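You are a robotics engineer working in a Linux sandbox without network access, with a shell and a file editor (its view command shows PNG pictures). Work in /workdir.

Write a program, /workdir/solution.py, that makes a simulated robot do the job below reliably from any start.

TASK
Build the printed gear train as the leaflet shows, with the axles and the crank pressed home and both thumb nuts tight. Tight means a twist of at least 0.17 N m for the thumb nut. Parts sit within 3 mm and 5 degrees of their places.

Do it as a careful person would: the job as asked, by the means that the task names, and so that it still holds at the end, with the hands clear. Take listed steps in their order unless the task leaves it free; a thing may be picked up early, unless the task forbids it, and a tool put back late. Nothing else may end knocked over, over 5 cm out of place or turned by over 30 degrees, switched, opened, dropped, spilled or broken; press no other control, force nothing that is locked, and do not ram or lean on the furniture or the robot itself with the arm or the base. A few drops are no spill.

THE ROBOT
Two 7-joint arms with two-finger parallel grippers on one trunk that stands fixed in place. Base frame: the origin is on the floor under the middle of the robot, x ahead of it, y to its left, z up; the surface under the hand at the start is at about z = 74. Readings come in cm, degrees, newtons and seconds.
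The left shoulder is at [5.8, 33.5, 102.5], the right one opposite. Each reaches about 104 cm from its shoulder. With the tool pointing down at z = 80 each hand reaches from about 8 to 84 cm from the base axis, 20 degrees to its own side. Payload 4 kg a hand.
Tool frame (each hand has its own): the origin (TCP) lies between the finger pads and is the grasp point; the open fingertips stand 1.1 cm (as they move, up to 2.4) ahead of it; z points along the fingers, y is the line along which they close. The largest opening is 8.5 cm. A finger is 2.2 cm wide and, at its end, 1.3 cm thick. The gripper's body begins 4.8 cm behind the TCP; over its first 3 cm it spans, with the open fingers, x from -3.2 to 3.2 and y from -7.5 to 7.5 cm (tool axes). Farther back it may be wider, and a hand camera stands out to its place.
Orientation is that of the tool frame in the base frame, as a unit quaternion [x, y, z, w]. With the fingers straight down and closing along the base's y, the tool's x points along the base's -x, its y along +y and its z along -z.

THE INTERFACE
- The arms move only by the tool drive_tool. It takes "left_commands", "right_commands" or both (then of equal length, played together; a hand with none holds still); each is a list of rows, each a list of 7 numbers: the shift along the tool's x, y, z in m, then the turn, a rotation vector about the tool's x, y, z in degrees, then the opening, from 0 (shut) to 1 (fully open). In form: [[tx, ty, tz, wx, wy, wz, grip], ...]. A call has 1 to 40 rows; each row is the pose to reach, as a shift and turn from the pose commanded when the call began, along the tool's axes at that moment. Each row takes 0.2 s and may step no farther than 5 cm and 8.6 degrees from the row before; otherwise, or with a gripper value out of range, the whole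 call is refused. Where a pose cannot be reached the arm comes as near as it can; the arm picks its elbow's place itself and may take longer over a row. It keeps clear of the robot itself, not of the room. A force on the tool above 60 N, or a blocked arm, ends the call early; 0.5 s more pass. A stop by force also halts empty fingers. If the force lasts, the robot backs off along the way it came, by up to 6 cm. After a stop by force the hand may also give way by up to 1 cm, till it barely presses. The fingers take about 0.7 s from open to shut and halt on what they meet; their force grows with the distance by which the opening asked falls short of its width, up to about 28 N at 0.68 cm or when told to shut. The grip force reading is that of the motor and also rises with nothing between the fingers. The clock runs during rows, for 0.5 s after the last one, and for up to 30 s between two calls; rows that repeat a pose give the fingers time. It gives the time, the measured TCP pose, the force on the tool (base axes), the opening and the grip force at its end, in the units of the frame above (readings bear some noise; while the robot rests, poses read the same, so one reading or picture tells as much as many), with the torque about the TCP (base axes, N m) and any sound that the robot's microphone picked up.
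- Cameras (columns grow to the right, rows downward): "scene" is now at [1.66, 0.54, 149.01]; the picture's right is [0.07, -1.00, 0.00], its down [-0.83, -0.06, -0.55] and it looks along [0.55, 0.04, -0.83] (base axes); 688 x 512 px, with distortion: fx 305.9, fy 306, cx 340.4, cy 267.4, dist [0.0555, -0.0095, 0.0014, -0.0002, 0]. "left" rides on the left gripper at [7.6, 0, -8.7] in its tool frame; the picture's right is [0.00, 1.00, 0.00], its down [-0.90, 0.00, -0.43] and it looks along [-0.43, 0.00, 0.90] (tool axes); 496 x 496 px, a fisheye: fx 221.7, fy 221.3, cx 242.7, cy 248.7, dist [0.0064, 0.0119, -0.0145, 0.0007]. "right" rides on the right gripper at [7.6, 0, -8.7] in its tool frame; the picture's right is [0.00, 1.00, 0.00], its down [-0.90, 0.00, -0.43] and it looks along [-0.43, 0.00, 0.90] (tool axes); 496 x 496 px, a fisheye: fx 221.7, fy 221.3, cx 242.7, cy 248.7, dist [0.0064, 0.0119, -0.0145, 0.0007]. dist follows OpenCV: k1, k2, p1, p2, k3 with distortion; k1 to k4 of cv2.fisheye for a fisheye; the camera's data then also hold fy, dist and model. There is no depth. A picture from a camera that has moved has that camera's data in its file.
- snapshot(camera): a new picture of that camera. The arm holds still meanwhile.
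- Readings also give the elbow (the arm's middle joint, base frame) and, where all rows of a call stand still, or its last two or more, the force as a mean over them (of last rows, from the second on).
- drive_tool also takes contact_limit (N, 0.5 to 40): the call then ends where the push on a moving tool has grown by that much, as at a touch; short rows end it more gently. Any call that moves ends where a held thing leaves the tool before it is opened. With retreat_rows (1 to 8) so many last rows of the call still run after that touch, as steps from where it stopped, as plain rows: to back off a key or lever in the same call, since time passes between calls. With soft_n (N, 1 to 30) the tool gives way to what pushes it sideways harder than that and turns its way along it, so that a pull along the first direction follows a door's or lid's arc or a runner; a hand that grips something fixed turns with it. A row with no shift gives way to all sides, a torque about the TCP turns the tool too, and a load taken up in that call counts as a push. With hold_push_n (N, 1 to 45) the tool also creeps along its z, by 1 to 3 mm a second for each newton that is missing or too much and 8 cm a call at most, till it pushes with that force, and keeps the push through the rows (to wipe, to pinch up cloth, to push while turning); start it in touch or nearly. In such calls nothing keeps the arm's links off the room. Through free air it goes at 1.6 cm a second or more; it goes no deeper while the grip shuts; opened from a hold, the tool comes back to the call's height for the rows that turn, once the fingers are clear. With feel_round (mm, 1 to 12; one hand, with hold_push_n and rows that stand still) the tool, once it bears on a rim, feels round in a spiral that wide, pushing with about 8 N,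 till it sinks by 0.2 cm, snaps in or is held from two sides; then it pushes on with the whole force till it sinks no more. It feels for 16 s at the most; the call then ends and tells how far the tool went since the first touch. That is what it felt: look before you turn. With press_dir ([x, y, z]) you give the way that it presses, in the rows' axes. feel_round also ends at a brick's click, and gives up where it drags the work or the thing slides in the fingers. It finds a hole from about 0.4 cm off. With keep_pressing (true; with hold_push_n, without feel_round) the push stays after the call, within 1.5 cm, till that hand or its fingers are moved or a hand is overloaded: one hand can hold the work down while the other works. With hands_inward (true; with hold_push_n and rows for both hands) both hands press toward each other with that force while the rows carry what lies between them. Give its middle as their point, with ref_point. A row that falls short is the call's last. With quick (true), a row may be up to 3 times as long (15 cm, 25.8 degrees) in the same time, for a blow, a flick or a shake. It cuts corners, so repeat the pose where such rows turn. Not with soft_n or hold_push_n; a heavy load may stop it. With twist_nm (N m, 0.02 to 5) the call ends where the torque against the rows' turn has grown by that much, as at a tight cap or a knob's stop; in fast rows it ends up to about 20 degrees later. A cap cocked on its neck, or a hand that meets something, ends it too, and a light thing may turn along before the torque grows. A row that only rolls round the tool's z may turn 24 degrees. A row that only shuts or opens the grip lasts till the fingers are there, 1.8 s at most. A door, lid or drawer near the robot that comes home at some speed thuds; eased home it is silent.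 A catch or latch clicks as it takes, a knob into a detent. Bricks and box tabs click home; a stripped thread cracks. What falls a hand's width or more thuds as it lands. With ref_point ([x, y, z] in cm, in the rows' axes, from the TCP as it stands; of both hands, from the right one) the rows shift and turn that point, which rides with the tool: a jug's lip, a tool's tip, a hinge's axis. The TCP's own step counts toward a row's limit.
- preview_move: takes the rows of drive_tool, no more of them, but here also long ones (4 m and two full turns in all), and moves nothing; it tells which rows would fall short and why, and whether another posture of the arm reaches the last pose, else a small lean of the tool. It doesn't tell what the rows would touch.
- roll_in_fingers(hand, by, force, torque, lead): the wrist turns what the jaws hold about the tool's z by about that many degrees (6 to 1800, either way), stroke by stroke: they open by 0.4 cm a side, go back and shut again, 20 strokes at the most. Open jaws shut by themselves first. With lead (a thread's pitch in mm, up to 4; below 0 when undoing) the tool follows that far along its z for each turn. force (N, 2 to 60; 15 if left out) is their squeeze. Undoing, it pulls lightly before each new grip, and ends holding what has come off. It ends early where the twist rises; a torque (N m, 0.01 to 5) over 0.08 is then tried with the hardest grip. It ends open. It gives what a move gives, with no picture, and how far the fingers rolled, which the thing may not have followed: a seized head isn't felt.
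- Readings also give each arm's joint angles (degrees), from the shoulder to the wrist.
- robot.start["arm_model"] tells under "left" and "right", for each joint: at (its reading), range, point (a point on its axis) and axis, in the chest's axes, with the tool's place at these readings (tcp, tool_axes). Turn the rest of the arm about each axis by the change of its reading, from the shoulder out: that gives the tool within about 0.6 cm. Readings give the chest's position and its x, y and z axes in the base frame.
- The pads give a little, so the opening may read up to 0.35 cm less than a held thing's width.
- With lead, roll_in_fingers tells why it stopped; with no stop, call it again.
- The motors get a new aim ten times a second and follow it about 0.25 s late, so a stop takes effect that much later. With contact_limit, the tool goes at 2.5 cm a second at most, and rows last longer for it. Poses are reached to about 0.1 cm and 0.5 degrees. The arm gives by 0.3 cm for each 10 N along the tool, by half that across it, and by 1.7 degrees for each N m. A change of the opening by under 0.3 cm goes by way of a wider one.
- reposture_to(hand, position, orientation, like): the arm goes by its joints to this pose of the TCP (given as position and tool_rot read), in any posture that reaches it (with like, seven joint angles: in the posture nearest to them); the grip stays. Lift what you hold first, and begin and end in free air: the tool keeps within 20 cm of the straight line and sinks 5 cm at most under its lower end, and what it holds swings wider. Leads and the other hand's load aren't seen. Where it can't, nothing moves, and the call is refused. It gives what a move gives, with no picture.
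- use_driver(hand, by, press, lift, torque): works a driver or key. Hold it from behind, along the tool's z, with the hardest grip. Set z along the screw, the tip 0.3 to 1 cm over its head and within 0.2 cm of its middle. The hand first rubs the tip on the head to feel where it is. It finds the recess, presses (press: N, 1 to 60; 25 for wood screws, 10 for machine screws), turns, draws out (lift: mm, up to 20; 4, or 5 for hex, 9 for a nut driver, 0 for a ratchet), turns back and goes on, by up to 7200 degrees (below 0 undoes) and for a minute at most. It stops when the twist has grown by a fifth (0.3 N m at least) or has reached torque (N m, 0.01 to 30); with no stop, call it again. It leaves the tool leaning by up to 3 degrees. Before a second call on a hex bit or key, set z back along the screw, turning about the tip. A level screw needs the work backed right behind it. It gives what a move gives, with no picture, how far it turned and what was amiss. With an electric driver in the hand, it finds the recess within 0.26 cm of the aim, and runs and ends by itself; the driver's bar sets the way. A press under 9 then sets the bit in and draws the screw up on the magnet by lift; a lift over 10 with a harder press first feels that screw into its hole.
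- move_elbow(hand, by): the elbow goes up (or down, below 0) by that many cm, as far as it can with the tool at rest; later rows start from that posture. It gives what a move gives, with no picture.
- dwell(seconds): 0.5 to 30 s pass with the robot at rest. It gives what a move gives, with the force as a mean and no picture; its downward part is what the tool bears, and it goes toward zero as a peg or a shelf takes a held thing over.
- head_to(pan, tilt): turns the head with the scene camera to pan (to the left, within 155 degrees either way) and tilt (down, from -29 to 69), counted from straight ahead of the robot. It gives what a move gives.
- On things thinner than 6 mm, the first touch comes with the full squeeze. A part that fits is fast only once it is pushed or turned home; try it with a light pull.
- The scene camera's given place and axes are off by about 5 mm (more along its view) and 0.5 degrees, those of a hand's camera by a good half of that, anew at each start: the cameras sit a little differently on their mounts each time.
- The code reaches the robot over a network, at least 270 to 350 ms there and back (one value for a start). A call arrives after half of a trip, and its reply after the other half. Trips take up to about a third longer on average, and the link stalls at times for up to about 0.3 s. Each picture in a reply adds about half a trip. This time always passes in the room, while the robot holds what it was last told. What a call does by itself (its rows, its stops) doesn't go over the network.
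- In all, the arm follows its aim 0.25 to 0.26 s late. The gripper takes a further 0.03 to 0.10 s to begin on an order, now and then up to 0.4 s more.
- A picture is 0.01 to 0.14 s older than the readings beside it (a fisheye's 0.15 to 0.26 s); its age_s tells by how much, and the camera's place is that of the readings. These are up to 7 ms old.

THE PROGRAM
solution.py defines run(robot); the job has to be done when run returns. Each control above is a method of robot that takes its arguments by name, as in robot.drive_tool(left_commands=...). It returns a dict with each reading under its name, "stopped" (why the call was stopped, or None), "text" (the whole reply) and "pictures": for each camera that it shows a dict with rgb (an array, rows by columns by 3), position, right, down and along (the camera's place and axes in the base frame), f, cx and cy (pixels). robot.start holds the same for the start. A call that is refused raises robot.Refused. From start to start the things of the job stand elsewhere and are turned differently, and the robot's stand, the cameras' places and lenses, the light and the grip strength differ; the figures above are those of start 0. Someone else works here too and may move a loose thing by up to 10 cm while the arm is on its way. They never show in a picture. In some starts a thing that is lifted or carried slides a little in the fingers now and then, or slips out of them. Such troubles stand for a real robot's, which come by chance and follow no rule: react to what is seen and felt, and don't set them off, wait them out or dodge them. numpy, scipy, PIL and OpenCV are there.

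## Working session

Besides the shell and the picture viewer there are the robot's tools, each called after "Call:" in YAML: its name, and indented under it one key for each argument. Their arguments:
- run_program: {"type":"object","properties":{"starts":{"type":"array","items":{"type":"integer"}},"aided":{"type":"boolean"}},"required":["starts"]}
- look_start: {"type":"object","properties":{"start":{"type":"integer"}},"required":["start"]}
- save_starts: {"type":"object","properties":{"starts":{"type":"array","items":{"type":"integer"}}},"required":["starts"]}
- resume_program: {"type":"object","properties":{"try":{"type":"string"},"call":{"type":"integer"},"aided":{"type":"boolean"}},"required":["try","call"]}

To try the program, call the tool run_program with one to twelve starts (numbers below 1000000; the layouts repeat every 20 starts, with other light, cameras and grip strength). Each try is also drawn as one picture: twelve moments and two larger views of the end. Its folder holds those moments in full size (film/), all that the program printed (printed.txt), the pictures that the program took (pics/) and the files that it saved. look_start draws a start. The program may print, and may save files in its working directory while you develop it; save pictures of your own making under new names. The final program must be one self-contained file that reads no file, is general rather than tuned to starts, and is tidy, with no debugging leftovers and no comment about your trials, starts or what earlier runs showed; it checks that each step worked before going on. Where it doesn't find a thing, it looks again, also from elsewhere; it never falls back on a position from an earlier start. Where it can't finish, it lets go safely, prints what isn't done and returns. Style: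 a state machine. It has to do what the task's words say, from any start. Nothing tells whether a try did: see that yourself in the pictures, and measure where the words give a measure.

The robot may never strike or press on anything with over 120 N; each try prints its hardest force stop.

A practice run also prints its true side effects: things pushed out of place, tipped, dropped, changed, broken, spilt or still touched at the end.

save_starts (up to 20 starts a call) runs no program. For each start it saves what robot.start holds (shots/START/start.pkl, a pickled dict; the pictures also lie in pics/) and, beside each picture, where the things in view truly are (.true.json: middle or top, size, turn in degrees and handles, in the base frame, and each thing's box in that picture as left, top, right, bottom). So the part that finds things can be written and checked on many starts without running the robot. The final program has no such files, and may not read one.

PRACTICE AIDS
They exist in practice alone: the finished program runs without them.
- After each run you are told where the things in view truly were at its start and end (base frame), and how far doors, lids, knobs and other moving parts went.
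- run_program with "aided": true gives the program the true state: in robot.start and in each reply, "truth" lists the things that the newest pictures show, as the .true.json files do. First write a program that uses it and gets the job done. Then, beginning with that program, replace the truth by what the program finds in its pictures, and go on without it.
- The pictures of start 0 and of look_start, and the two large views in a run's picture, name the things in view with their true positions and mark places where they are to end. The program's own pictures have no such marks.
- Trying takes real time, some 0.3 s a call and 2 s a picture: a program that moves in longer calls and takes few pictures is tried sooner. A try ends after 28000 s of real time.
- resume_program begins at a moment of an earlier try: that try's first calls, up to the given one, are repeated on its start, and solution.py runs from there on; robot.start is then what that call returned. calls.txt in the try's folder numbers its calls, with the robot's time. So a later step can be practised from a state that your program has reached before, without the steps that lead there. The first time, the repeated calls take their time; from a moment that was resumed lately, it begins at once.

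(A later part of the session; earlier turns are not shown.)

```bash
cd /workdir; cat src/10_head.py src/15_shapes.py src/20_view.py src/25_parts.py
```

```text
import copy
from contextlib import suppress
from functools import lru_cache
from itertools import chain, permutations, product
from typing import NamedTuple

import cv2
import numpy as np
from scipy.ndimage import gaussian_filter1d, maximum_filter1d
from scipy.optimize import least_squares
from scipy.spatial.transform import Rotation as Rot

UP = np.array([0.0, 0.0, 1.0])
DOWN = Rot.from_quat([0, 1, 0, 0])
OVER = Rot.from_quat([1, 0, 0, 0])
CAMERA_IN_TOOL = np.array([7.6, 0.0, -8.7])


def spin(degrees):
    return Rot.from_euler("z", degrees, degrees=True)


def facing(yaw, pitch=0.0):
    """Tool orientation: fingers down, turned by yaw, then leant toward the camera's side by pitch."""
    return spin(yaw) * Rot.from_euler("y", -pitch, degrees=True) * DOWN


def swing(a, b):
    """The least rotation that takes the direction a to the direction b."""
    axis = np.cross(a, b)
    size = np.linalg.norm(axis)
    if size < 1e-9:
        return Rot.from_rotvec([0.0 if np.dot(a, b) > 0 else np.pi, 0, 0])
    return Rot.from_rotvec(axis / size * np.arctan2(size, np.dot(a, b)))


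def bearing(v):
    return float(np.degrees(np.arctan2(v[1], v[0])))


def wrap(degrees):
    return (degrees + 180.0) % 360.0 - 180.0


def at(point, z):
    return np.array([point[0], point[1], z], float)


def tip_length(width):
    """How far the fingertips stand ahead of the TCP at this opening."""
    return float(np.sqrt(5.71 ** 2 - (width / 2 - 0.49) ** 2) - 3.27)


class Trouble(Exception):
    """A step did not work out."""


class Lost(Trouble):
    """A part is not where it was thought to be."""


class Absent(Lost):
    """A close look does not show the part at the place that it was given."""


class Slipped(Lost):
    """The held part has left the fingers."""


class Slid(Trouble):
    """The held part has shifted in the fingers."""


class Misplaced(Trouble):
    """A part that was let go is not on its seat."""


class OutOfReach(Trouble):
    """The arm fell short of a pose."""


class Pose:
    """A place and an orientation."""

    def __init__(self, p, r=Rot.identity()):
        self.p, self.r = np.array(p, float), r

    def __call__(self, points):
        return np.asarray(points, float) @ self.r.as_matrix().T + self.p

    def __mul__(self, other):
        return Pose(self(other.p), self.r * other.r)

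    def inverse(self):
        back = self.r.inv()
        return Pose(-back.apply(self.p), back)

    def nudged(self, twist, pivot=(0, 0, 0)):
        """Shifted by twist[:3] and turned by twist[3:] (degrees) about a point of its own."""
        turn, centre = Rot.from_rotvec(twist[3:], degrees=True), self(pivot)
        return Pose(centre + twist[:3] + turn.apply(self.p - centre), turn * self.r)

    axis = property(lambda self: self.r.apply(UP))
    tilt = property(lambda self: float(np.degrees(np.arccos(np.clip(self.axis[2], -1, 1)))))
    yaw = property(lambda self: bearing(self.r.apply([1, 0, 0])))


def box(low, high, count=2):
    """A grid of points that fills a box."""
    axes = [np.linspace(a, b, n) for a, b, n in zip(low, high, np.broadcast_to(count, 3))]
    return np.stack(np.meshgrid(*axes), -1).reshape(-1, 3)


def circle(radius, z=0.0, x=0.0, count=24):
    angle = np.arange(count) * 2 * np.pi / count
    return np.column_stack([x + radius * np.cos(angle), radius * np.sin(angle), np.full(count, float(z))])


def rod(radius, bottom, top, x=0.0):
    return np.vstack([circle(radius, bottom, x), circle(radius, top, x)])


def gripper_boxes(width):
    """The gripper as boxes in the tool frame: fingers, their links, body, wrist and camera."""
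    half, tip = width / 2, tip_length(width)
    boxes = []
    for side in (1, -1):
        boxes += [((-1.1, side * half, tip - 3.8), (1.1, side * (half + 1.35), tip)),
                  ((-1.4, side * (half + 0.3), tip - 5.5), (1.4, side * (half + 3.0), tip - 3.0)),
                  ((-1.9, side * 1.3, -6.0), (1.9, side * min(7.5, half + 4.0), tip - 5.0))]
    return boxes + [((-3.2, -5.5, -8.0), (3.2, 5.5, -4.8)),
                    ((-4.6, -4.6, -30.0), (4.6, 4.6, -9.0)),
                    ((4.0, -2.2, -12.5), (10.0, 2.2, -7.6))]


class View:
    """A picture from a hand's fisheye camera, together with that camera."""

    def __init__(self, picture, hand):
        self.rgb = np.asarray(picture["rgb"], np.uint8)
        self.hand = hand
        self.dist = np.array(picture["dist"], float)
        self.focal = np.array([picture["f"], picture["fy"]], float)
        self.centre = np.array([picture["cx"], picture["cy"]], float)
        self.given = (np.array(picture["position"], float),
                      np.array([picture["right"], picture["down"], picture["along"]], float))
        self.tool = hand.pose
        self.remount(hand.mount)
        self.valid = self.clear_area(hand.width)
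        self.grey = self.grey_level()

    def remount(self, mount):
        """Applies a correction of the camera's seat: a shift and a turn in the camera's own axes."""
        origin, axes = self.given
        self.origin = origin - self.hand.bias + mount[:3] @ axes
        self.axes = Rot.from_rotvec(mount[3:], degrees=True).as_matrix().T @ axes

    def project(self, points):
        q, k = (np.asarray(points, float) - self.origin) @ self.axes.T, self.dist
        r = np.hypot(q[..., 0], q[..., 1]) + 1e-12
        angle = np.minimum(np.arctan2(r, q[..., 2]), 1.4)
        t = angle * angle
        scale = angle * (1 + t * (k[0] + t * (k[1] + t * (k[2] + t * k[3])))) / r
        return self.centre + self.focal * q[..., :2] * scale[..., None]

    def clear_area(self, width):
        """The pixels that are inside the lens's circle and not covered by the gripper."""
        rows, columns = self.rgb.shape[:2]
        valid = cv2.circle(np.zeros((rows, columns), np.uint8), (columns // 2, rows // 2), rows // 2 - 8, 1, -1)
        half, tip = width / 2, tip_length(width)
        covers = [((-3.2, y, -8.0), (3.2, y + 4, -6.0)) for y in range(-18, 18, 4)]
        for side in (1, -1):
            covers += [((-1.1, side * half, tip - 4.0), (1.0, side * (half + 1.5), tip - 0.1)),
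                       ((-1.1, side * half, tip - 7.0), (1.3, side * (half + 4.5), tip - 3.0)),
                       ((-1.1, side * (half + 3), -8.0), (2.0, side * 14, tip - 5.0))]
        for low, high in covers:
            corners = self.project(self.tool(box(low, high, 3)))
            cv2.fillConvexPoly(valid, cv2.convexHull(np.round(corners).astype(np.int32)), 0)
        return cv2.erode(valid, np.ones((3, 3), np.uint8)) > 0

    def grey_level(self):
        """The colour that the grey table has in this picture."""
        pixels = self.rgb[::3, ::3][self.valid[::3, ::3]].astype(np.float32)
        top = pixels.max(1)
        pale = pixels[(top > 95) & (top < 250) & (top - pixels.min(1) < 0.33 * top)]
        return np.median(pale, 0) if len(pale) > 50 else np.full(3, 180, np.float32)

    def without(self, solids):
        """The same view with the pixels that these solids cover left out."""
        covered = np.zeros(self.valid.shape, np.uint8)
        for solid in solids:
            cv2.fillConvexPoly(covered, cv2.convexHull(np.round(self.project(solid)).astype(np.int32)), 1)
        view = copy.copy(self)
        view.valid = self.valid & (cv2.dilate(covered, np.ones((5, 5), np.uint8)) == 0)
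        return view

    def sees(self, points):
        uv = np.clip(np.round(self.project(points)), 0, np.subtract(self.valid.shape[::-1], 1)).astype(int)
        return self.valid[uv[..., 1], uv[..., 0]]

    def balanced(self, window=np.s_[:, :]):
        """Colours in units of the table's grey."""
        return self.rgb[window].astype(np.float32) / self.grey

    def sample(self, uv, image=None):
        uv = np.asarray(uv, np.float32)
        return cv2.remap(self.balanced() if image is None else image, uv[..., 0], uv[..., 1], cv2.INTER_CUBIC)

    def pixel_size(self, point):
        return float(np.linalg.norm(point - self.origin) / self.focal[0])


TABLE = 74.0
PLATE, AXLE_TOP, STUD_TOP = 1.95, 6.75, 7.9
AXLE_X = [(i - 2) * 3.75 for i in range(5)]
STUD_X = [-12.0, 12.0]


class Hold(NamedTuple):
    """Where the fingers can hold a part: their tips `height` above its underside and at `x` along it,
    closing across it within `slack` degrees."""

    width: float
    height: float
    x: float = 0.0
    slack: float = 90.0
    for_fitting: bool = True


class Part:
    """A part, modelled about the middle of its underside, with its seat on the base and its present pose.

    It goes down on (or, an axle, into) something whose top is `entry` above the table. It is carried with
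    `leeway` under it, for it may slide in the fingers. Its `trail` lists where to look for it once it is lost."""

    def __init__(self, kind, name, colour, painted, holds, x, z, entry, unpainted=(), middle=None):
        self.kind, self.name, self.colour, self.holds, self.entry = kind, name, colour, holds, entry
        self.painted, self.solids = painted, [*painted, *unpainted]
        self.seat = Pose([x, 0, z])
        self.points = np.vstack(self.solids)
        self.height = float(self.points[:, 2].max())
        self.middle = np.array(middle or UP * self.height / 2)
        self.radius = float(np.linalg.norm(self.points - self.middle, axis=1).max())
        self.round = kind not in ("bridge", "crank")
        self.reversible = kind in ("axle", "spacer", "pillar", "nut")
        self.pressed = kind in ("axle", "crank")
        self.leeway = 2.0 if kind == "bridge" else float(np.clip(np.vstack(painted)[:, 2].max() - holds[0].height + 0.2, 1.3, 4.5))
        self.pose, self.trail = None, []
        self.handled = self.entered = self.felt_home = self.fitted = False

    def resting(self, xy, rotation):
        """The pose in which it rests on the table, turned this way, with its middle over xy."""
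        pose = Pose(at(xy, 0) - at(rotation.apply(self.middle), 0), rotation)
        return Pose(pose.p + UP * (TABLE - pose(self.points)[:, 2].min()), rotation)


def parts_in_order():
    """The parts in the leaflet's order."""
    def tube(kind, name, colour, height, grip, x, entry):
        return Part(kind, name, colour, [rod(0.8, 0, height)], [Hold(1.6, grip)], x, PLATE, entry)

    def double_gear(colour, i):
        return Part("gear", f"{colour} gear", colour, [rod(2.52, 0, 0.8), rod(1.3, 0.8, 1.8)],
                    [Hold(2.92, 1.0), Hold(5.4, 0.15, for_fitting=False)], AXLE_X[i], PLATE + 0.9 * (i - 1), AXLE_TOP)

    return [
        *(Part("axle", f"axle {i + 1}", "steel", [rod(0.4, 0, 5.8)],
               [Hold(0.8, 1.5), Hold(0.8, 0.4, for_fitting=False), Hold(0.8, 4.0, for_fitting=False)], x, 0.95, PLATE)
          for i, x in enumerate(AXLE_X)),
        tube("spacer", "green spacer", "green", 0.9, 0.15, AXLE_X[2], AXLE_TOP),
        tube("spacer", "blue spacer", "blue", 1.8, 0.4, AXLE_X[3], AXLE_TOP),
        tube("spacer", "purple spacer", "purple", 2.7, 0.8, AXLE_X[4], AXLE_TOP),
        Part("pinion", "pinion", "red", [rod(1.3, 0, 0.9), rod(0.7, 0, 6.0)], [Hold(1.41, 2.6)],
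             AXLE_X[0], PLATE, AXLE_TOP),
        double_gear("yellow", 1), double_gear("green", 2), double_gear("blue", 3),
        Part("gear", "output gear", "purple", [rod(2.52, 0, 0.8), rod(0.9, 0.8, 1.0)], [Hold(5.4, 0.15)],
             AXLE_X[4], PLATE + 2.7, AXLE_TOP),
        *(tube("pillar", f"pillar {i + 1}", "black", 3.8, 1.5, x, STUD_TOP) for i, x in enumerate(STUD_X)),
        Part("bridge", "bridge", "orange", [box((x, -1.1, 0), (x + 2.62, 1.1, 0.8)) for x in np.arange(-13.1, 13, 2.62)],
             [Hold(2.2, -0.15, x, slack=1) for x in (0.0, -1.9, 1.9)], 0.0, PLATE + 3.8, STUD_TOP),
        *(Part("nut", f"thumb nut {i + 1}", "black", [rod(1.14, 0, 1.2)], [Hold(2.35, 0.25)], x, PLATE + 4.6, STUD_TOP)
          for i, x in enumerate(STUD_X)),
        Part("crank", "crank", "red", [rod(1.18, 0, 1.75), box((0, -0.7, 1.3), (3.6, 0.7, 1.7))],
             [Hold(2.4, 0.3, slack=16), Hold(0.85, 2.1, 3.0, for_fitting=False)], AXLE_X[0], PLATE + 4.9, PLATE + 6.0,
             unpainted=[rod(0.42, 1.7, 3.7, 3.0)], middle=(0.5, 0, 1.0))]
```

```bash
cd /workdir; cat src/50_hand.py src/60_plan.py src/dev_common.py src/dev_run.py src/dev_inj.py
```

```text
class Hand:
    """One arm. Rows are relative to the commanded pose, so that pose is tracked here as aim and turn."""

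    FULL_OPENING = 8.6
    UPPER_ARM, FOREARM, WRIST_TO_TCP = 42.1, 31.4, 31.0
    PARKED_JOINTS = [-50.0, 26.0, -47.0, 95.0, 20.0, 68.0, 133.0]

    def __init__(self, robot, name):
        self.robot, self.name, self.reply = robot, name, robot.start
        self.side = 1 if name == "left" else -1
        self.shoulder = np.add(robot.start["chest position"], robot.start["arm_model"][name]["point"][1])
        self.parking = Pose((46, self.side * 46, 98), facing(self.side * 45))
        self.aim, self.turn, self.opening = self.position, self.rotation, self.width
        self.mount, self.bias = np.zeros(6), np.zeros(3)
        self.holding = self.tugged = False
        self.beyond_reach = []

    def reading(self, key):
        return np.array(self.reply[f"{self.name}_{key}"], float)

    position = property(lambda self: self.reading("position"))
    rotation = property(lambda self: Rot.from_quat(self.reading("tool_rot")))
    pose = property(lambda self: Pose(self.position, self.rotation))
    commanded = property(lambda self: Pose(self.aim, self.turn))
    force = property(lambda self: self.reading("contact_force"))
    moment = property(lambda self: self.reading("moment"))
    snapped = property(lambda self: "snap" in self.reply["text"])
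    flipped = property(lambda self: self.reading("joint angles")[5] < 0)
    width = property(lambda self: float(self.reading("gripper_width")))

    def look(self):
        return View(self.robot.snapshot(camera=self.name)["pictures"][self.name], self)

    def split(self, rotation):
        """An orientation as its lean and its yaw, the yaw counted the way that the wrist can roll."""
        lean = swing(-UP, rotation.apply(UP))
        yaw = bearing((lean.inv() * rotation).apply([-1, 0, 0]))
        return lean.as_rotvec(), self.side * ((self.side * yaw + 35) % 360 - 35)

    def strain(self, pose):
        """0 for an easy pose, more near the arm's limits, infinite beyond them."""
        wrist = pose.p - self.WRIST_TO_TCP * pose.axis
        span = wrist - self.shoulder
        length, across = np.linalg.norm(span), max(-self.side * pose.p[1], -self.side * wrist[1])
        if not 26.8 < length < 72.4 or across > 24:
            return np.inf
        if any(np.linalg.norm(pose.p - other.p) < 3 and (pose.r * other.r.inv()).magnitude() < 0.2 for other in self.beyond_reach):
            return np.inf
        upward = UP - span * span[2] / length ** 2
        bend = np.arccos((length ** 2 + self.FOREARM ** 2 - self.UPPER_ARM ** 2) / (2 * length * self.FOREARM))
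        forearm = span / length * np.cos(bend) - upward / np.linalg.norm(upward) * np.sin(bend)
        roll = self.side * (self.split(pose.r)[1] - 0.6 * bearing(span))
        if forearm @ pose.axis < np.cos(np.radians(111)) or not -5 < roll < 290:
            return np.inf
        return max(0, length - 66) / 3 + max(0, 31 - length) / 2 + max(0, across) / 15 + abs(roll - 100) / 100

    def steps(self, start, goal, pace):
        """Poses along a straight line, each within a row's limits of the one before."""
        (lean0, yaw0), (lean1, yaw1) = self.split(start.r), self.split(goal.r)
        degrees = abs(yaw1 - yaw0) + np.degrees(np.linalg.norm(lean1 - lean0))
        count = int(max(1, np.ceil(np.linalg.norm(goal.p - start.p) / pace - 1e-6), np.ceil(degrees / 8.2)))
        return [Pose(start.p + (goal.p - start.p) * t,
                     Rot.from_rotvec(lean0 + (lean1 - lean0) * t) * facing(yaw0 + (yaw1 - yaw0) * t))
                for t in np.arange(1, count + 1) / count]

    def play(self, poses, **options):
        """Drives through the poses, in as many calls as it takes. Returns why it stopped, or None."""
        while poses:
            rows, back = [], self.turn.inv()
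            for pose in poses[:40]:
                turn = (back * pose.r).as_rotvec(degrees=True)
                if np.linalg.norm(turn) > 170:
                    break
                rows.append([*(back.apply(pose.p - self.aim) / 100), *turn, min(1.0, self.opening / self.FULL_OPENING)])
            goal, poses = poses[len(rows) - 1], poses[len(rows):]
            self.reply = self.robot.drive_tool(**{f"{self.name}_commands": rows}, **options)
            stopped, short = self.reply["stopped"], "out of reach" in self.reply["text"]
            if stopped or short or "hold_push_n" in options:
                self.adopt()
            else:
                self.track(goal)
            self.tugged |= self.force[2] < -4 or "heard: pop" in self.reply["text"]
            if self.holding and self.width < 0.3:
                self.holding = False
                raise Slipped(f"a part slipped out of the {self.name} hand")
            if stopped:
                return stopped
            if short and (np.linalg.norm(goal.p - self.aim) > 0.5 or (goal.r * self.turn.inv()).magnitude() > 0.04):
                self.beyond_reach.append((poses or [goal])[-1])
                raise OutOfReach(f"the {self.name} hand cannot reach its goal")
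            if short and poses:
                poses = self.steps(self.commanded, poses[0], 4.5) + poses[1:]
        return None

    def adopt(self):
        """After a stop the commanded pose is where the tool is, and deeper by what the arm gives."""
        self.aim, self.turn = self.position - 0.05 * max(0.0, self.force[2]) * UP, self.rotation

    def track(self, goal):
        """In free air a part of the difference between the goal and the reading is put down to drift."""
        self.aim, self.turn = goal.p, goal.r
        if np.linalg.norm(self.force) < 2.5:
            self.aim = self.aim + 0.45 * (self.position - self.aim)
            self.turn = Rot.from_rotvec(0.4 * (self.rotation * self.turn.inv()).as_rotvec()) * self.turn

    def follow(self, legs, **options):
        """Goes through (pose, cm a row) legs."""
        poses = [self.commanded]
        for goal, pace in legs:
            poses += self.steps(poses[-1], goal, pace)
        return self.play(poses[1:], **options)

    def travel(self, legs):
        """Like follow, through free air."""
        stopped = self.follow(legs)
        if stopped:
            raise Trouble(f"the {self.name} hand was stopped on its way: {stopped}")

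    def shift(self, by, pace=1.0, **options):
        return self.follow([(Pose(self.aim + by, self.turn), pace)], **options)

    def stay(self, rows=2, **options):
        return self.play([self.commanded] * rows, **options)

    def settle(self, goal, within=0.1):
        """Corrects the last fraction of a millimetre."""
        for _ in range(3):
            if np.linalg.norm((self.position - goal.p) * [1, 1, 0.4]) < within and (goal.r * self.rotation.inv()).magnitude() < 0.007:
                return
            self.follow([(goal, 1.0)])

    def set_opening(self, opening):
        self.opening, self.holding = opening, False
        self.stay()

    def roll(self, by, torque):
        """Screws on what is between the fingers and turns the open fingers back. Returns why it ended early, or None."""
        before, wrist = self.commanded, self.reading("joint angles")[-1]
        self.reply = self.robot.roll_in_fingers(hand=self.name, by=by, torque=torque, lead=1.0)
        stopped, rough = self.reply["stopped"], self.side * (self.reading("joint angles")[-1] - wrist)
        self.opening, self.holding = max(self.width, 3.5), False
        self.adopt()
        back = rough + wrap(before.yaw - self.commanded.yaw - rough)
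        self.play([Pose(self.aim, spin(turn) * self.turn) for turn in np.linspace(0, back, int(abs(back) / 20) + 2)])
        return stopped

    def take_posture(self):
        """Brings the arm to its parking pose in its usual posture."""
        self.reply = self.robot.reposture_to(hand=self.name, position=list(self.parking.p),
                                             orientation=list(self.parking.r.as_quat()), like=self.PARKED_JOINTS)
        self.adopt()


TRAVEL = TABLE + 12.0
GAP, NARROW_GAP = 1.4, 0.7
DETOUR = 8.0


@lru_cache(maxsize=None)
def gripper_points(width):
    return np.vstack([box(low, high, np.ceil(np.abs(np.subtract(high, low)) / spacing).astype(int) + 1)
                      for (low, high), spacing in zip(gripper_boxes(width), [0.7, 1.2, 1.5] * 2 + [2.0] * 3)])


def pitch_of(up):
    """How far the tool leans toward its camera's side from a direction given in its own axes."""
    return float(np.degrees(np.arctan2(-up[0], -up[2])))


class Grasp:
    """A way to take a part: with which hand and hold, where the tool goes, and how the part then sits in it.

    Set down with the tool at the pitch `release`, the part ends upright if `rights` and else as it lay."""

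    def __init__(self, hand, part, hold, pose, tool):
        self.hand, self.hold, self.tool = hand, hold, tool
        self.held = tool.inverse() * pose
        self.pitch = pitch_of(self.held.axis)
        self.release = float(np.clip(self.pitch, -75, 45))
        self.tilt_left = abs(self.pitch - self.release)
        self.rights = self.tilt_left < (72 if part.kind == "gear" else 1) and abs(self.held.axis[1]) < 0.5
        if not self.rights:
            self.release = pitch_of(tool.r.inv().apply(UP))
        self.direct, self.cost = False, 0.0


class Planner:
    """Chooses grasps, places and ways for one part by the arms' reach and by what stands in the way."""

    def __init__(self, bench, hands, part):
        self.bench, self.hands, self.part = bench, hands, part
        self.known = bench.grid.raised(bench.heights(part), bench.leaflet)
        self.near, self.wide = (cv2.dilate(np.maximum(self.known, bench.clutter), disc(size)) for size in (3, 9))

    def overlap(self, heights, points):
        """How deep the points lie in the things on the table; below 0 where they are clear of them."""
        return float((TABLE + heights[self.bench.grid.index(points)] - points[:, 2]).max())

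    def crowding(self, tool, opening):
        """0 where the gripper has room, about 1 where it is close to something, far more where it hits."""
        points = tool(gripper_points(round(opening, 1))) - 0.05 * UP
        hit, close, near = (np.clip(self.overlap(heights, points), 0, 3) for heights in (self.known, self.near, self.wide))
        return 40 * min(hit, 0.3) + 8 * close + near

    def way(self, hand, goal, held=None):
        """Legs to the goal: up, across and down. A part is carried slowly and no higher than need be."""
        pace, body = 2.0 if held else 4.5, gripper_points(round(max(hand.opening, hand.width), 1))
        start = Pose(at(hand.aim, 0), hand.turn)
        poses = [start] + hand.steps(start, Pose(at(goal.p, 0), goal.r), pace)
        need = np.array([self.overlap(self.wide, pose(body)) + 1.2 for pose in poses])
        if held:
            need = np.maximum(need, [self.overlap(self.wide, (pose * held)(self.part.points)) + self.part.leeway for pose in poses])
        need = np.clip(maximum_filter1d(need, 3), TABLE if held else TRAVEL, TABLE + 28)
        need[[0, -1]] = np.maximum(need[[0, -1]], [hand.aim[2], goal.p[2]])
        levels = np.minimum(np.maximum.accumulate(need), np.maximum.accumulate(need[::-1])[::-1])
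        legs = [(Pose(at(pose.p, level), pose.r), pace) for pose, level in zip(poses, levels)]
        rise, descent = [(legs[0][0], 2.0), legs[0]], [legs[-1], (goal, 2.0)]
        return rise * bool(levels[0] > hand.aim[2] + 0.3) + legs[1:] + descent[int(levels[-1] < goal.p[2] + 0.3):]

    def opening_for(self, tool, hold):
        """How crowded the gripper is at this pose, and how wide to open it: less where there is little room."""
        usual = self.crowding(tool, hold.width + GAP), hold.width + GAP
        return min(usual, (3 + self.crowding(tool, hold.width + NARROW_GAP), hold.width + NARROW_GAP)) if usual[0] > 3 else usual

    def effort(self, hand, tool, hold):
        """The cost of going down to this pose."""
        strain = max(hand.strain(tool), hand.strain(Pose(at(tool.p, max(TRAVEL, tool.p[2])), tool.r)))
        return strain if np.isinf(strain) else strain + self.opening_for(tool, hold)[0]

    def tool_on(self, pose, hold, rotation):
        """Where the tool, turned this way, holds the part without touching what that lies on."""
        pitch, tip, reach = pitch_of(rotation.inv().apply(pose.axis)), tip_length(hold.width), (hold.width + GAP) / 2 + 1.3
        if self.part.kind == "gear" and abs(pitch) > 45:
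            pad, height = [0, 0, tip - 0.7], 0.4
        else:
            corner, depth = 0.75 * np.clip(pitch / 20, -1, 1), 0.6 * np.clip(abs(pitch) / 25 - 2, 0, 1)
            pad, height = [corner, 0, tip - depth], hold.height + (1.1 - abs(corner)) * abs(np.sin(np.radians(pitch)))
        tool = Pose(pose([hold.x, 0, height]) - rotation.apply(pad), rotation)
        tips = tool(box((-1.1, -reach, tip), (1.1, reach, tip), (2, 6, 1)))
        floor = np.minimum(TABLE + self.known[self.bench.grid.index(tips)], max(TABLE, pose(self.part.points)[:, 2].min()))
        return Pose(tool.p + UP * max(0.0, (floor + 0.14 - tips[:, 2]).max()), rotation)

    def orientations(self, pose):
        """Tool orientations whose fingers close square to the part's axis."""
        if pose.tilt < 30 or self.part.kind == "bridge":
            return [pose.r * facing(yaw, pitch) for yaw in range(0, 360, 15) for pitch in (0, -15, 15, -30, 30)]
        yaws = np.arange(0, 360, 30 if pose.tilt > 172 else 180) + bearing(pose.axis)
        return [facing(yaw, pitch) for yaw in yaws for pitch in (0, 16, 28, 40, 47, -20, -46, -65)]

    def crosswise(self, pose):
        """Holds across the part, each with the part's pose and the tool's. Some parts may count either end as their foot."""
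        part, ends = self.part, [pose]
        if part.reversible and pose.tilt > 45:
            ends.append(pose * Pose(2 * part.middle, OVER))
        for end, hold in product(ends, part.holds[-1:] if part.kind == "gear" and pose.tilt > 45 else part.holds):
            for rotation in self.orientations(end):
                if abs((end.r.inv() * rotation).apply([0, 1, 0])[0]) <= np.sin(np.radians(hold.slack)) + 1e-6:
                    yield hold, end, self.tool_on(end, hold, rotation)

    def lengthwise(self, pose):
        """Holds by its two ends, for a part that lies along a wall."""
        part, level = self.part, at(pose.axis, 0)
        hold, depth = Hold(part.height, 0.0, for_fitting=False), min(0.6, part.points[0, 0] - 0.14)
        for turn, yaw, aside in product((90, -90), (0, 6, -6, 12, -12), (0, 0.4, -0.4, 0.8, -0.8)):
            if part.reversible and pose.tilt > 65 and abs(yaw) / 12 + abs(aside) / 0.8 < 1.6:
                rotation = swing(level, pose.axis) * facing(bearing(level) + turn + yaw)
                yield hold, pose, Pose(pose(part.middle) - rotation.apply([aside, 0, tip_length(hold.width) - depth]), rotation)

    def grasps(self, pose):
        for (hold, end, tool), hand in product(chain(self.crosswise(pose), self.lengthwise(pose)), self.hands):
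            effort = self.effort(hand, tool, hold)
            if np.isfinite(effort):
                grasp = Grasp(hand, self.part, hold, end, tool)
                grasp.cost = effort + abs(hold.x) / 2 + (not hold.for_fitting) + (180 - tool.tilt) / 20 + abs(grasp.release) / 30
                grasp.cost += grasp.tilt_left / 40 if grasp.rights else DETOUR
                yield grasp

    def over_seat(self, hand, held):
        """The cost and the tool's pose with the held part on its seat, the fingers closing across the base."""
        part, seat, options = self.part, self.bench.base * self.part.seat, []
        square = spin(-held.inverse().yaw if part.round else 0)
        for turn in (0, 180, 20, -20, 160, 200) if part.round else (0,):
            tool = seat * Pose((0, 0, 0), spin(turn) * square) * held.inverse()
            above = Pose(tool.p + UP * (TABLE + STUD_TOP + part.leeway - seat.p[2]), tool.r)
            options.append((max(hand.strain(tool), hand.strain(above)) + 2 * (turn % 180 > 0), tool))
        return min(options, key=lambda option: option[0])

    def best_grasp(self, pose, tried=()):
        """The best grasp, where possible one from which the part can go straight to its seat."""
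        grasps, best = list(self.grasps(pose)), None
        for grasp in grasps:
            grasp.cost += 3 * sum(grasp.hand is old.hand and grasp.hold == old.hold
                                  and (grasp.tool.r * old.tool.r.inv()).magnitude() < 0.4 for old in tried)
        for grasp in sorted(grasps, key=lambda grasp: grasp.cost):
            if best and grasp.cost > best.cost:
                break
            square = self.part.kind == "bridge" or grasp.hold.for_fitting and pose.tilt < 4 and abs(grasp.pitch) < 1
            fitting = self.over_seat(grasp.hand, grasp.held)[0] if square else np.inf
            grasp.direct = bool(np.isfinite(fitting))
            grasp.cost += fitting if grasp.direct else DETOUR
            best = grasp if best is None or grasp.cost < best.cost else best
        return best

    def rest_for(self, grasp, held):
        """A free place where the held part can be set down so that it can be taken again in a better way."""
        bench, part, grid, hand = self.bench, self.part, self.bench.grid, grasp.hand
        free = bench.bare & (self.near == 0)
        room = cv2.distanceTransform(free.astype(np.uint8), cv2.DIST_L2, 3)[::7, ::7] * grid.cell
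        places, seat = grid.xy[::7, ::7], bench.base(part.seat.p)
        cost = (np.linalg.norm(places - hand.aim[:2], axis=-1) + np.linalg.norm(places - seat[:2], axis=-1)) / 30
        cost += 0.5 * (7 - np.minimum(room - 0.5 * min(part.radius, 3), 7))
        usable = (room > 3) & (np.abs(places[..., 0] - bench.base.p[0] - 8) < 20)
        best = (np.inf, None)
        for xy, price in sorted(zip(places[usable], cost[usable]), key=lambda option: option[1])[:60]:
            if price + 3 + DETOUR * (not grasp.rights) > best[0]:
                break
            poses = [part.resting(xy, facing(yaw, grasp.release) * held.r) for yaw in range(0, 360, 30)]
            efforts = [self.effort(hand, pose * held.inverse(), grasp.hold)
                       + 20 * (self.overlap(self.wide, pose(part.points)) > 0.1) for pose in poses]
            for effort, pose in sorted(zip(efforts, poses), key=lambda option: option[0])[:1 if part.round and grasp.rights else 5]:
                after = part.resting(xy, spin(pose.yaw)) if grasp.rights else pose
                again = self.best_grasp(after) if effort < 6 else None
                if again:
                    best = min(best, (price + effort + again.cost, pose), key=lambda option: option[0])
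        if best[1] is None:
            raise Trouble(f"there is no free place for the {part.name}")
        return best[1]


import pickle as _pk, time as _tm, traceback as _tb
np.set_printoptions(precision=2, suppress=True, linewidth=200)
_LOG = open('log.txt', 'w'); _SH = open('shots.pks', 'wb'); _ST = dict(n=0, truth=[], last=None, tag='')
def log(*a): print(f"{(_ST['last'] or {}).get('time_s', 0):6.1f}", *a, file=_LOG, flush=True)
class Spy:
    def __init__(s, robot): s.r = robot; s.start = robot.start; s.Refused = robot.Refused; _ST['last'] = robot.start
    def __getattr__(s, name):
        f = getattr(s.r, name)
        def call(**kw):
            r = f(**kw)
            if name == 'snapshot':
                cam = kw['camera']; p = dict(r['pictures'][cam]); l = _ST['last']
                p['rgb'] = cv2.imencode('.jpg', np.asarray(p['rgb']), [cv2.IMWRITE_JPEG_QUALITY, 96, cv2.IMWRITE_JPEG_SAMPLING_FACTOR, cv2.IMWRITE_JPEG_SAMPLING_FACTOR_444])[1]
                p.update(tag=_ST['tag'], hand=cam, truth=r.get('truth'), t=l['time_s'])
                if cam != 'scene': p.update(tcp=np.array(l[cam + '_position']), quat=l[cam + '_tool_rot'], width=l[cam + '_gripper_width'])
                _pk.dump(p, _SH); _SH.flush(); _ST['truth'] = r.get('truth') or []; log('snap', _ST['n'], cam, _ST['tag']); _ST['n'] += 1
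                return r
            if 'time_s' not in r: return r
            _ST['last'] = r
            h = kw.get('hand') or ('left' if 'left_commands' in kw else 'right')
            ex = [l for l in r['text'].split('\n') if not l.startswith(('time_s', 'left_', 'right_', 'chest', 'head', 'stopped')) and 'joints allow' not in l]
            o = {k: v for k, v in kw.items() if 'commands' not in k and k not in ('hand', 'position', 'orientation', 'like')}
            log(' ', h[0], len(kw.get(h + '_commands', [])) or name, o or '', np.array(r[h + '_position']), 'F', np.array(r[h + '_contact_force']), 'M', np.array(r[h + '_moment']), 'w', r[h + '_gripper_width'], 'q', np.array(r[h + '_joint angles']).astype(int), r['stopped'] or '', ex or '')
            return r
        return call
def _true_of(part, near):
    names = {'axle': 'steel axle', 'spacer': 'gear spacer', 'pinion': 'drive pinion', 'pillar': 'bridge pillar', 'bridge': 'gear bridge', 'gear': 'gear', 'nut': 'nut', 'crank': 'crank'}
    T = [t for t in _ST['truth'] if t['name'].endswith(names[part.kind])]
    return min(T, key=lambda t: np.linalg.norm(np.array(t['centre']) - near)) if T else None
def drive(job, state=None, surveys=6, limit=2500):
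    state = state or job.prepare
    while state:
        _ST['tag'] = f"{state.__name__} {job.part.name if job.part else ''}"; c0 = _tm.process_time()
        log('==', _ST['tag']); name = state.__name__; job.bench.last_check = None
        try:
            state = state()
        except (Trouble, job.robot.Refused) as trouble:
            log('!! TROUBLE', type(trouble).__name__, trouble); print(f"{_ST['last']['time_s']:.0f}s {name}", end=' '); _ST['tag'] = 'recover'
            state = job.note(trouble)
            if job.surveys > surveys or _ST['last']['time_s'] > limit: state = job.give_up
        except Exception:
            log(_tb.format_exc()); print(_tb.format_exc()[-700:]); return
        p = job.part
        if name == 'survey':
            log('  base', job.bench.base and (job.bench.base.p, round(job.bench.base.yaw, 2)), 'mounts', *[h.mount.round(3).tolist().__repr__().replace(',', '') for h in job.hands], job.hands[0].bias)
            for q in job.bench.parts:
                if not q.fitted and (q.kind != 'axle' or q.handled): log('  LOOSE', q.name, *([q.pose(q.middle), round(q.pose.tilt), round(q.pose.yaw), round(getattr(q, 'score', 0), 2)] if q.pose else ['-']))
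        if (name.startswith('find_') or name.startswith('inspect')) and p.pose:
            t = _true_of(p, p.pose(p.middle)); log('  found', p.pose(p.middle), round(p.pose.tilt, 1), round(p.pose.yaw, 1), 'true', t and (t['centre'], t.get('tilt')))
        if name == 'tighten': log('  TWISTS', np.array(getattr(job, 'twists', [])))
        if name == 'check': log('  CHECK', p.name, job.bench.last_check and np.array(job.bench.last_check))
        if name in ('enter', 'lower', 'lay_bridge'): log('  GAP', name, p.name, round(job.gap(), 2))
        if name == 'pick' and job.grasp: log('  grasp', job.grasp.hand.name, tuple(job.grasp.hold), round(job.grasp.pitch), job.grasp.direct, round(job.grasp.cost, 1))
        if name == 'offer':
            T = [t for t in _ST['truth'] if t['name'].endswith('base')]
            log('  base', job.bench.base.p, round(job.bench.base.yaw, 2), 'true', T and (T[0]['centre'], T[0].get('yaw')), 'held', job.held.p, job.held.r.as_rotvec(degrees=True), 'goal', job.goal.p)
        if _tm.process_time() - c0 > 2: log(f'  cpu {_tm.process_time() - c0:.1f}')
class Dropper(Spy):
    """Practice only: opens the fingers in mid-carry to rehearse the recovery."""
    share = None
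    def drive_tool(s, **kw):
        call = Spy.__getattr__(s, 'drive_tool'); key = next(k for k in kw if 'commands' in k); rows = [list(r) for r in kw[key]]
        if s.share is None or not s.job.hand.holding or len(kw) > 1 or len(rows) < 6 or not _ST['tag'].startswith(('offer', 'set_down')): return call(**kw)
        k = int(2 + s.share * (len(rows) - 4)); s.share = None; log('INJECT row', k, 'of', len(rows)); print('INJ', s.job.part.name, end=' ')
        rows = (rows + [rows[-1]] * 3)[:k + 3]
        for i in range(k, k + 3): rows[i] = rows[i][:6] + [min(1.0, (s.job.hand.width + 0.9) / 8.6)]
        call(**{key: rows}); r = dict(call(**{key: [[0] * 7] * 2})); r['stopped'] = 'the held thing left the tool'
        return r
def run(robot):
    drive(Job(Spy(robot)), surveys=12, limit=4000)
class J(Job):
    def choose(self):
        state = Job.choose(self)
        if self.part.name in self.drops: self.drops.remove(self.part.name); self.robot.share = self.rng.uniform(0.15, 1)
        return state
def run(robot):
    spy = Dropper(robot); job = spy.job = J(spy); job.rng = rng = np.random.default_rng(int(abs(robot.start['pictures']['scene']['position'][0]) * 1e4) + int(robot.start['left_position'][0] * 100))
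    names = [p.name for p in job.bench.parts]
    job.drops = [rng.choice(names[:5]), rng.choice(names[5:9]), rng.choice(names[9:13]), rng.choice(names[13:])]
    drive(job, surveys=14, limit=4200)
```

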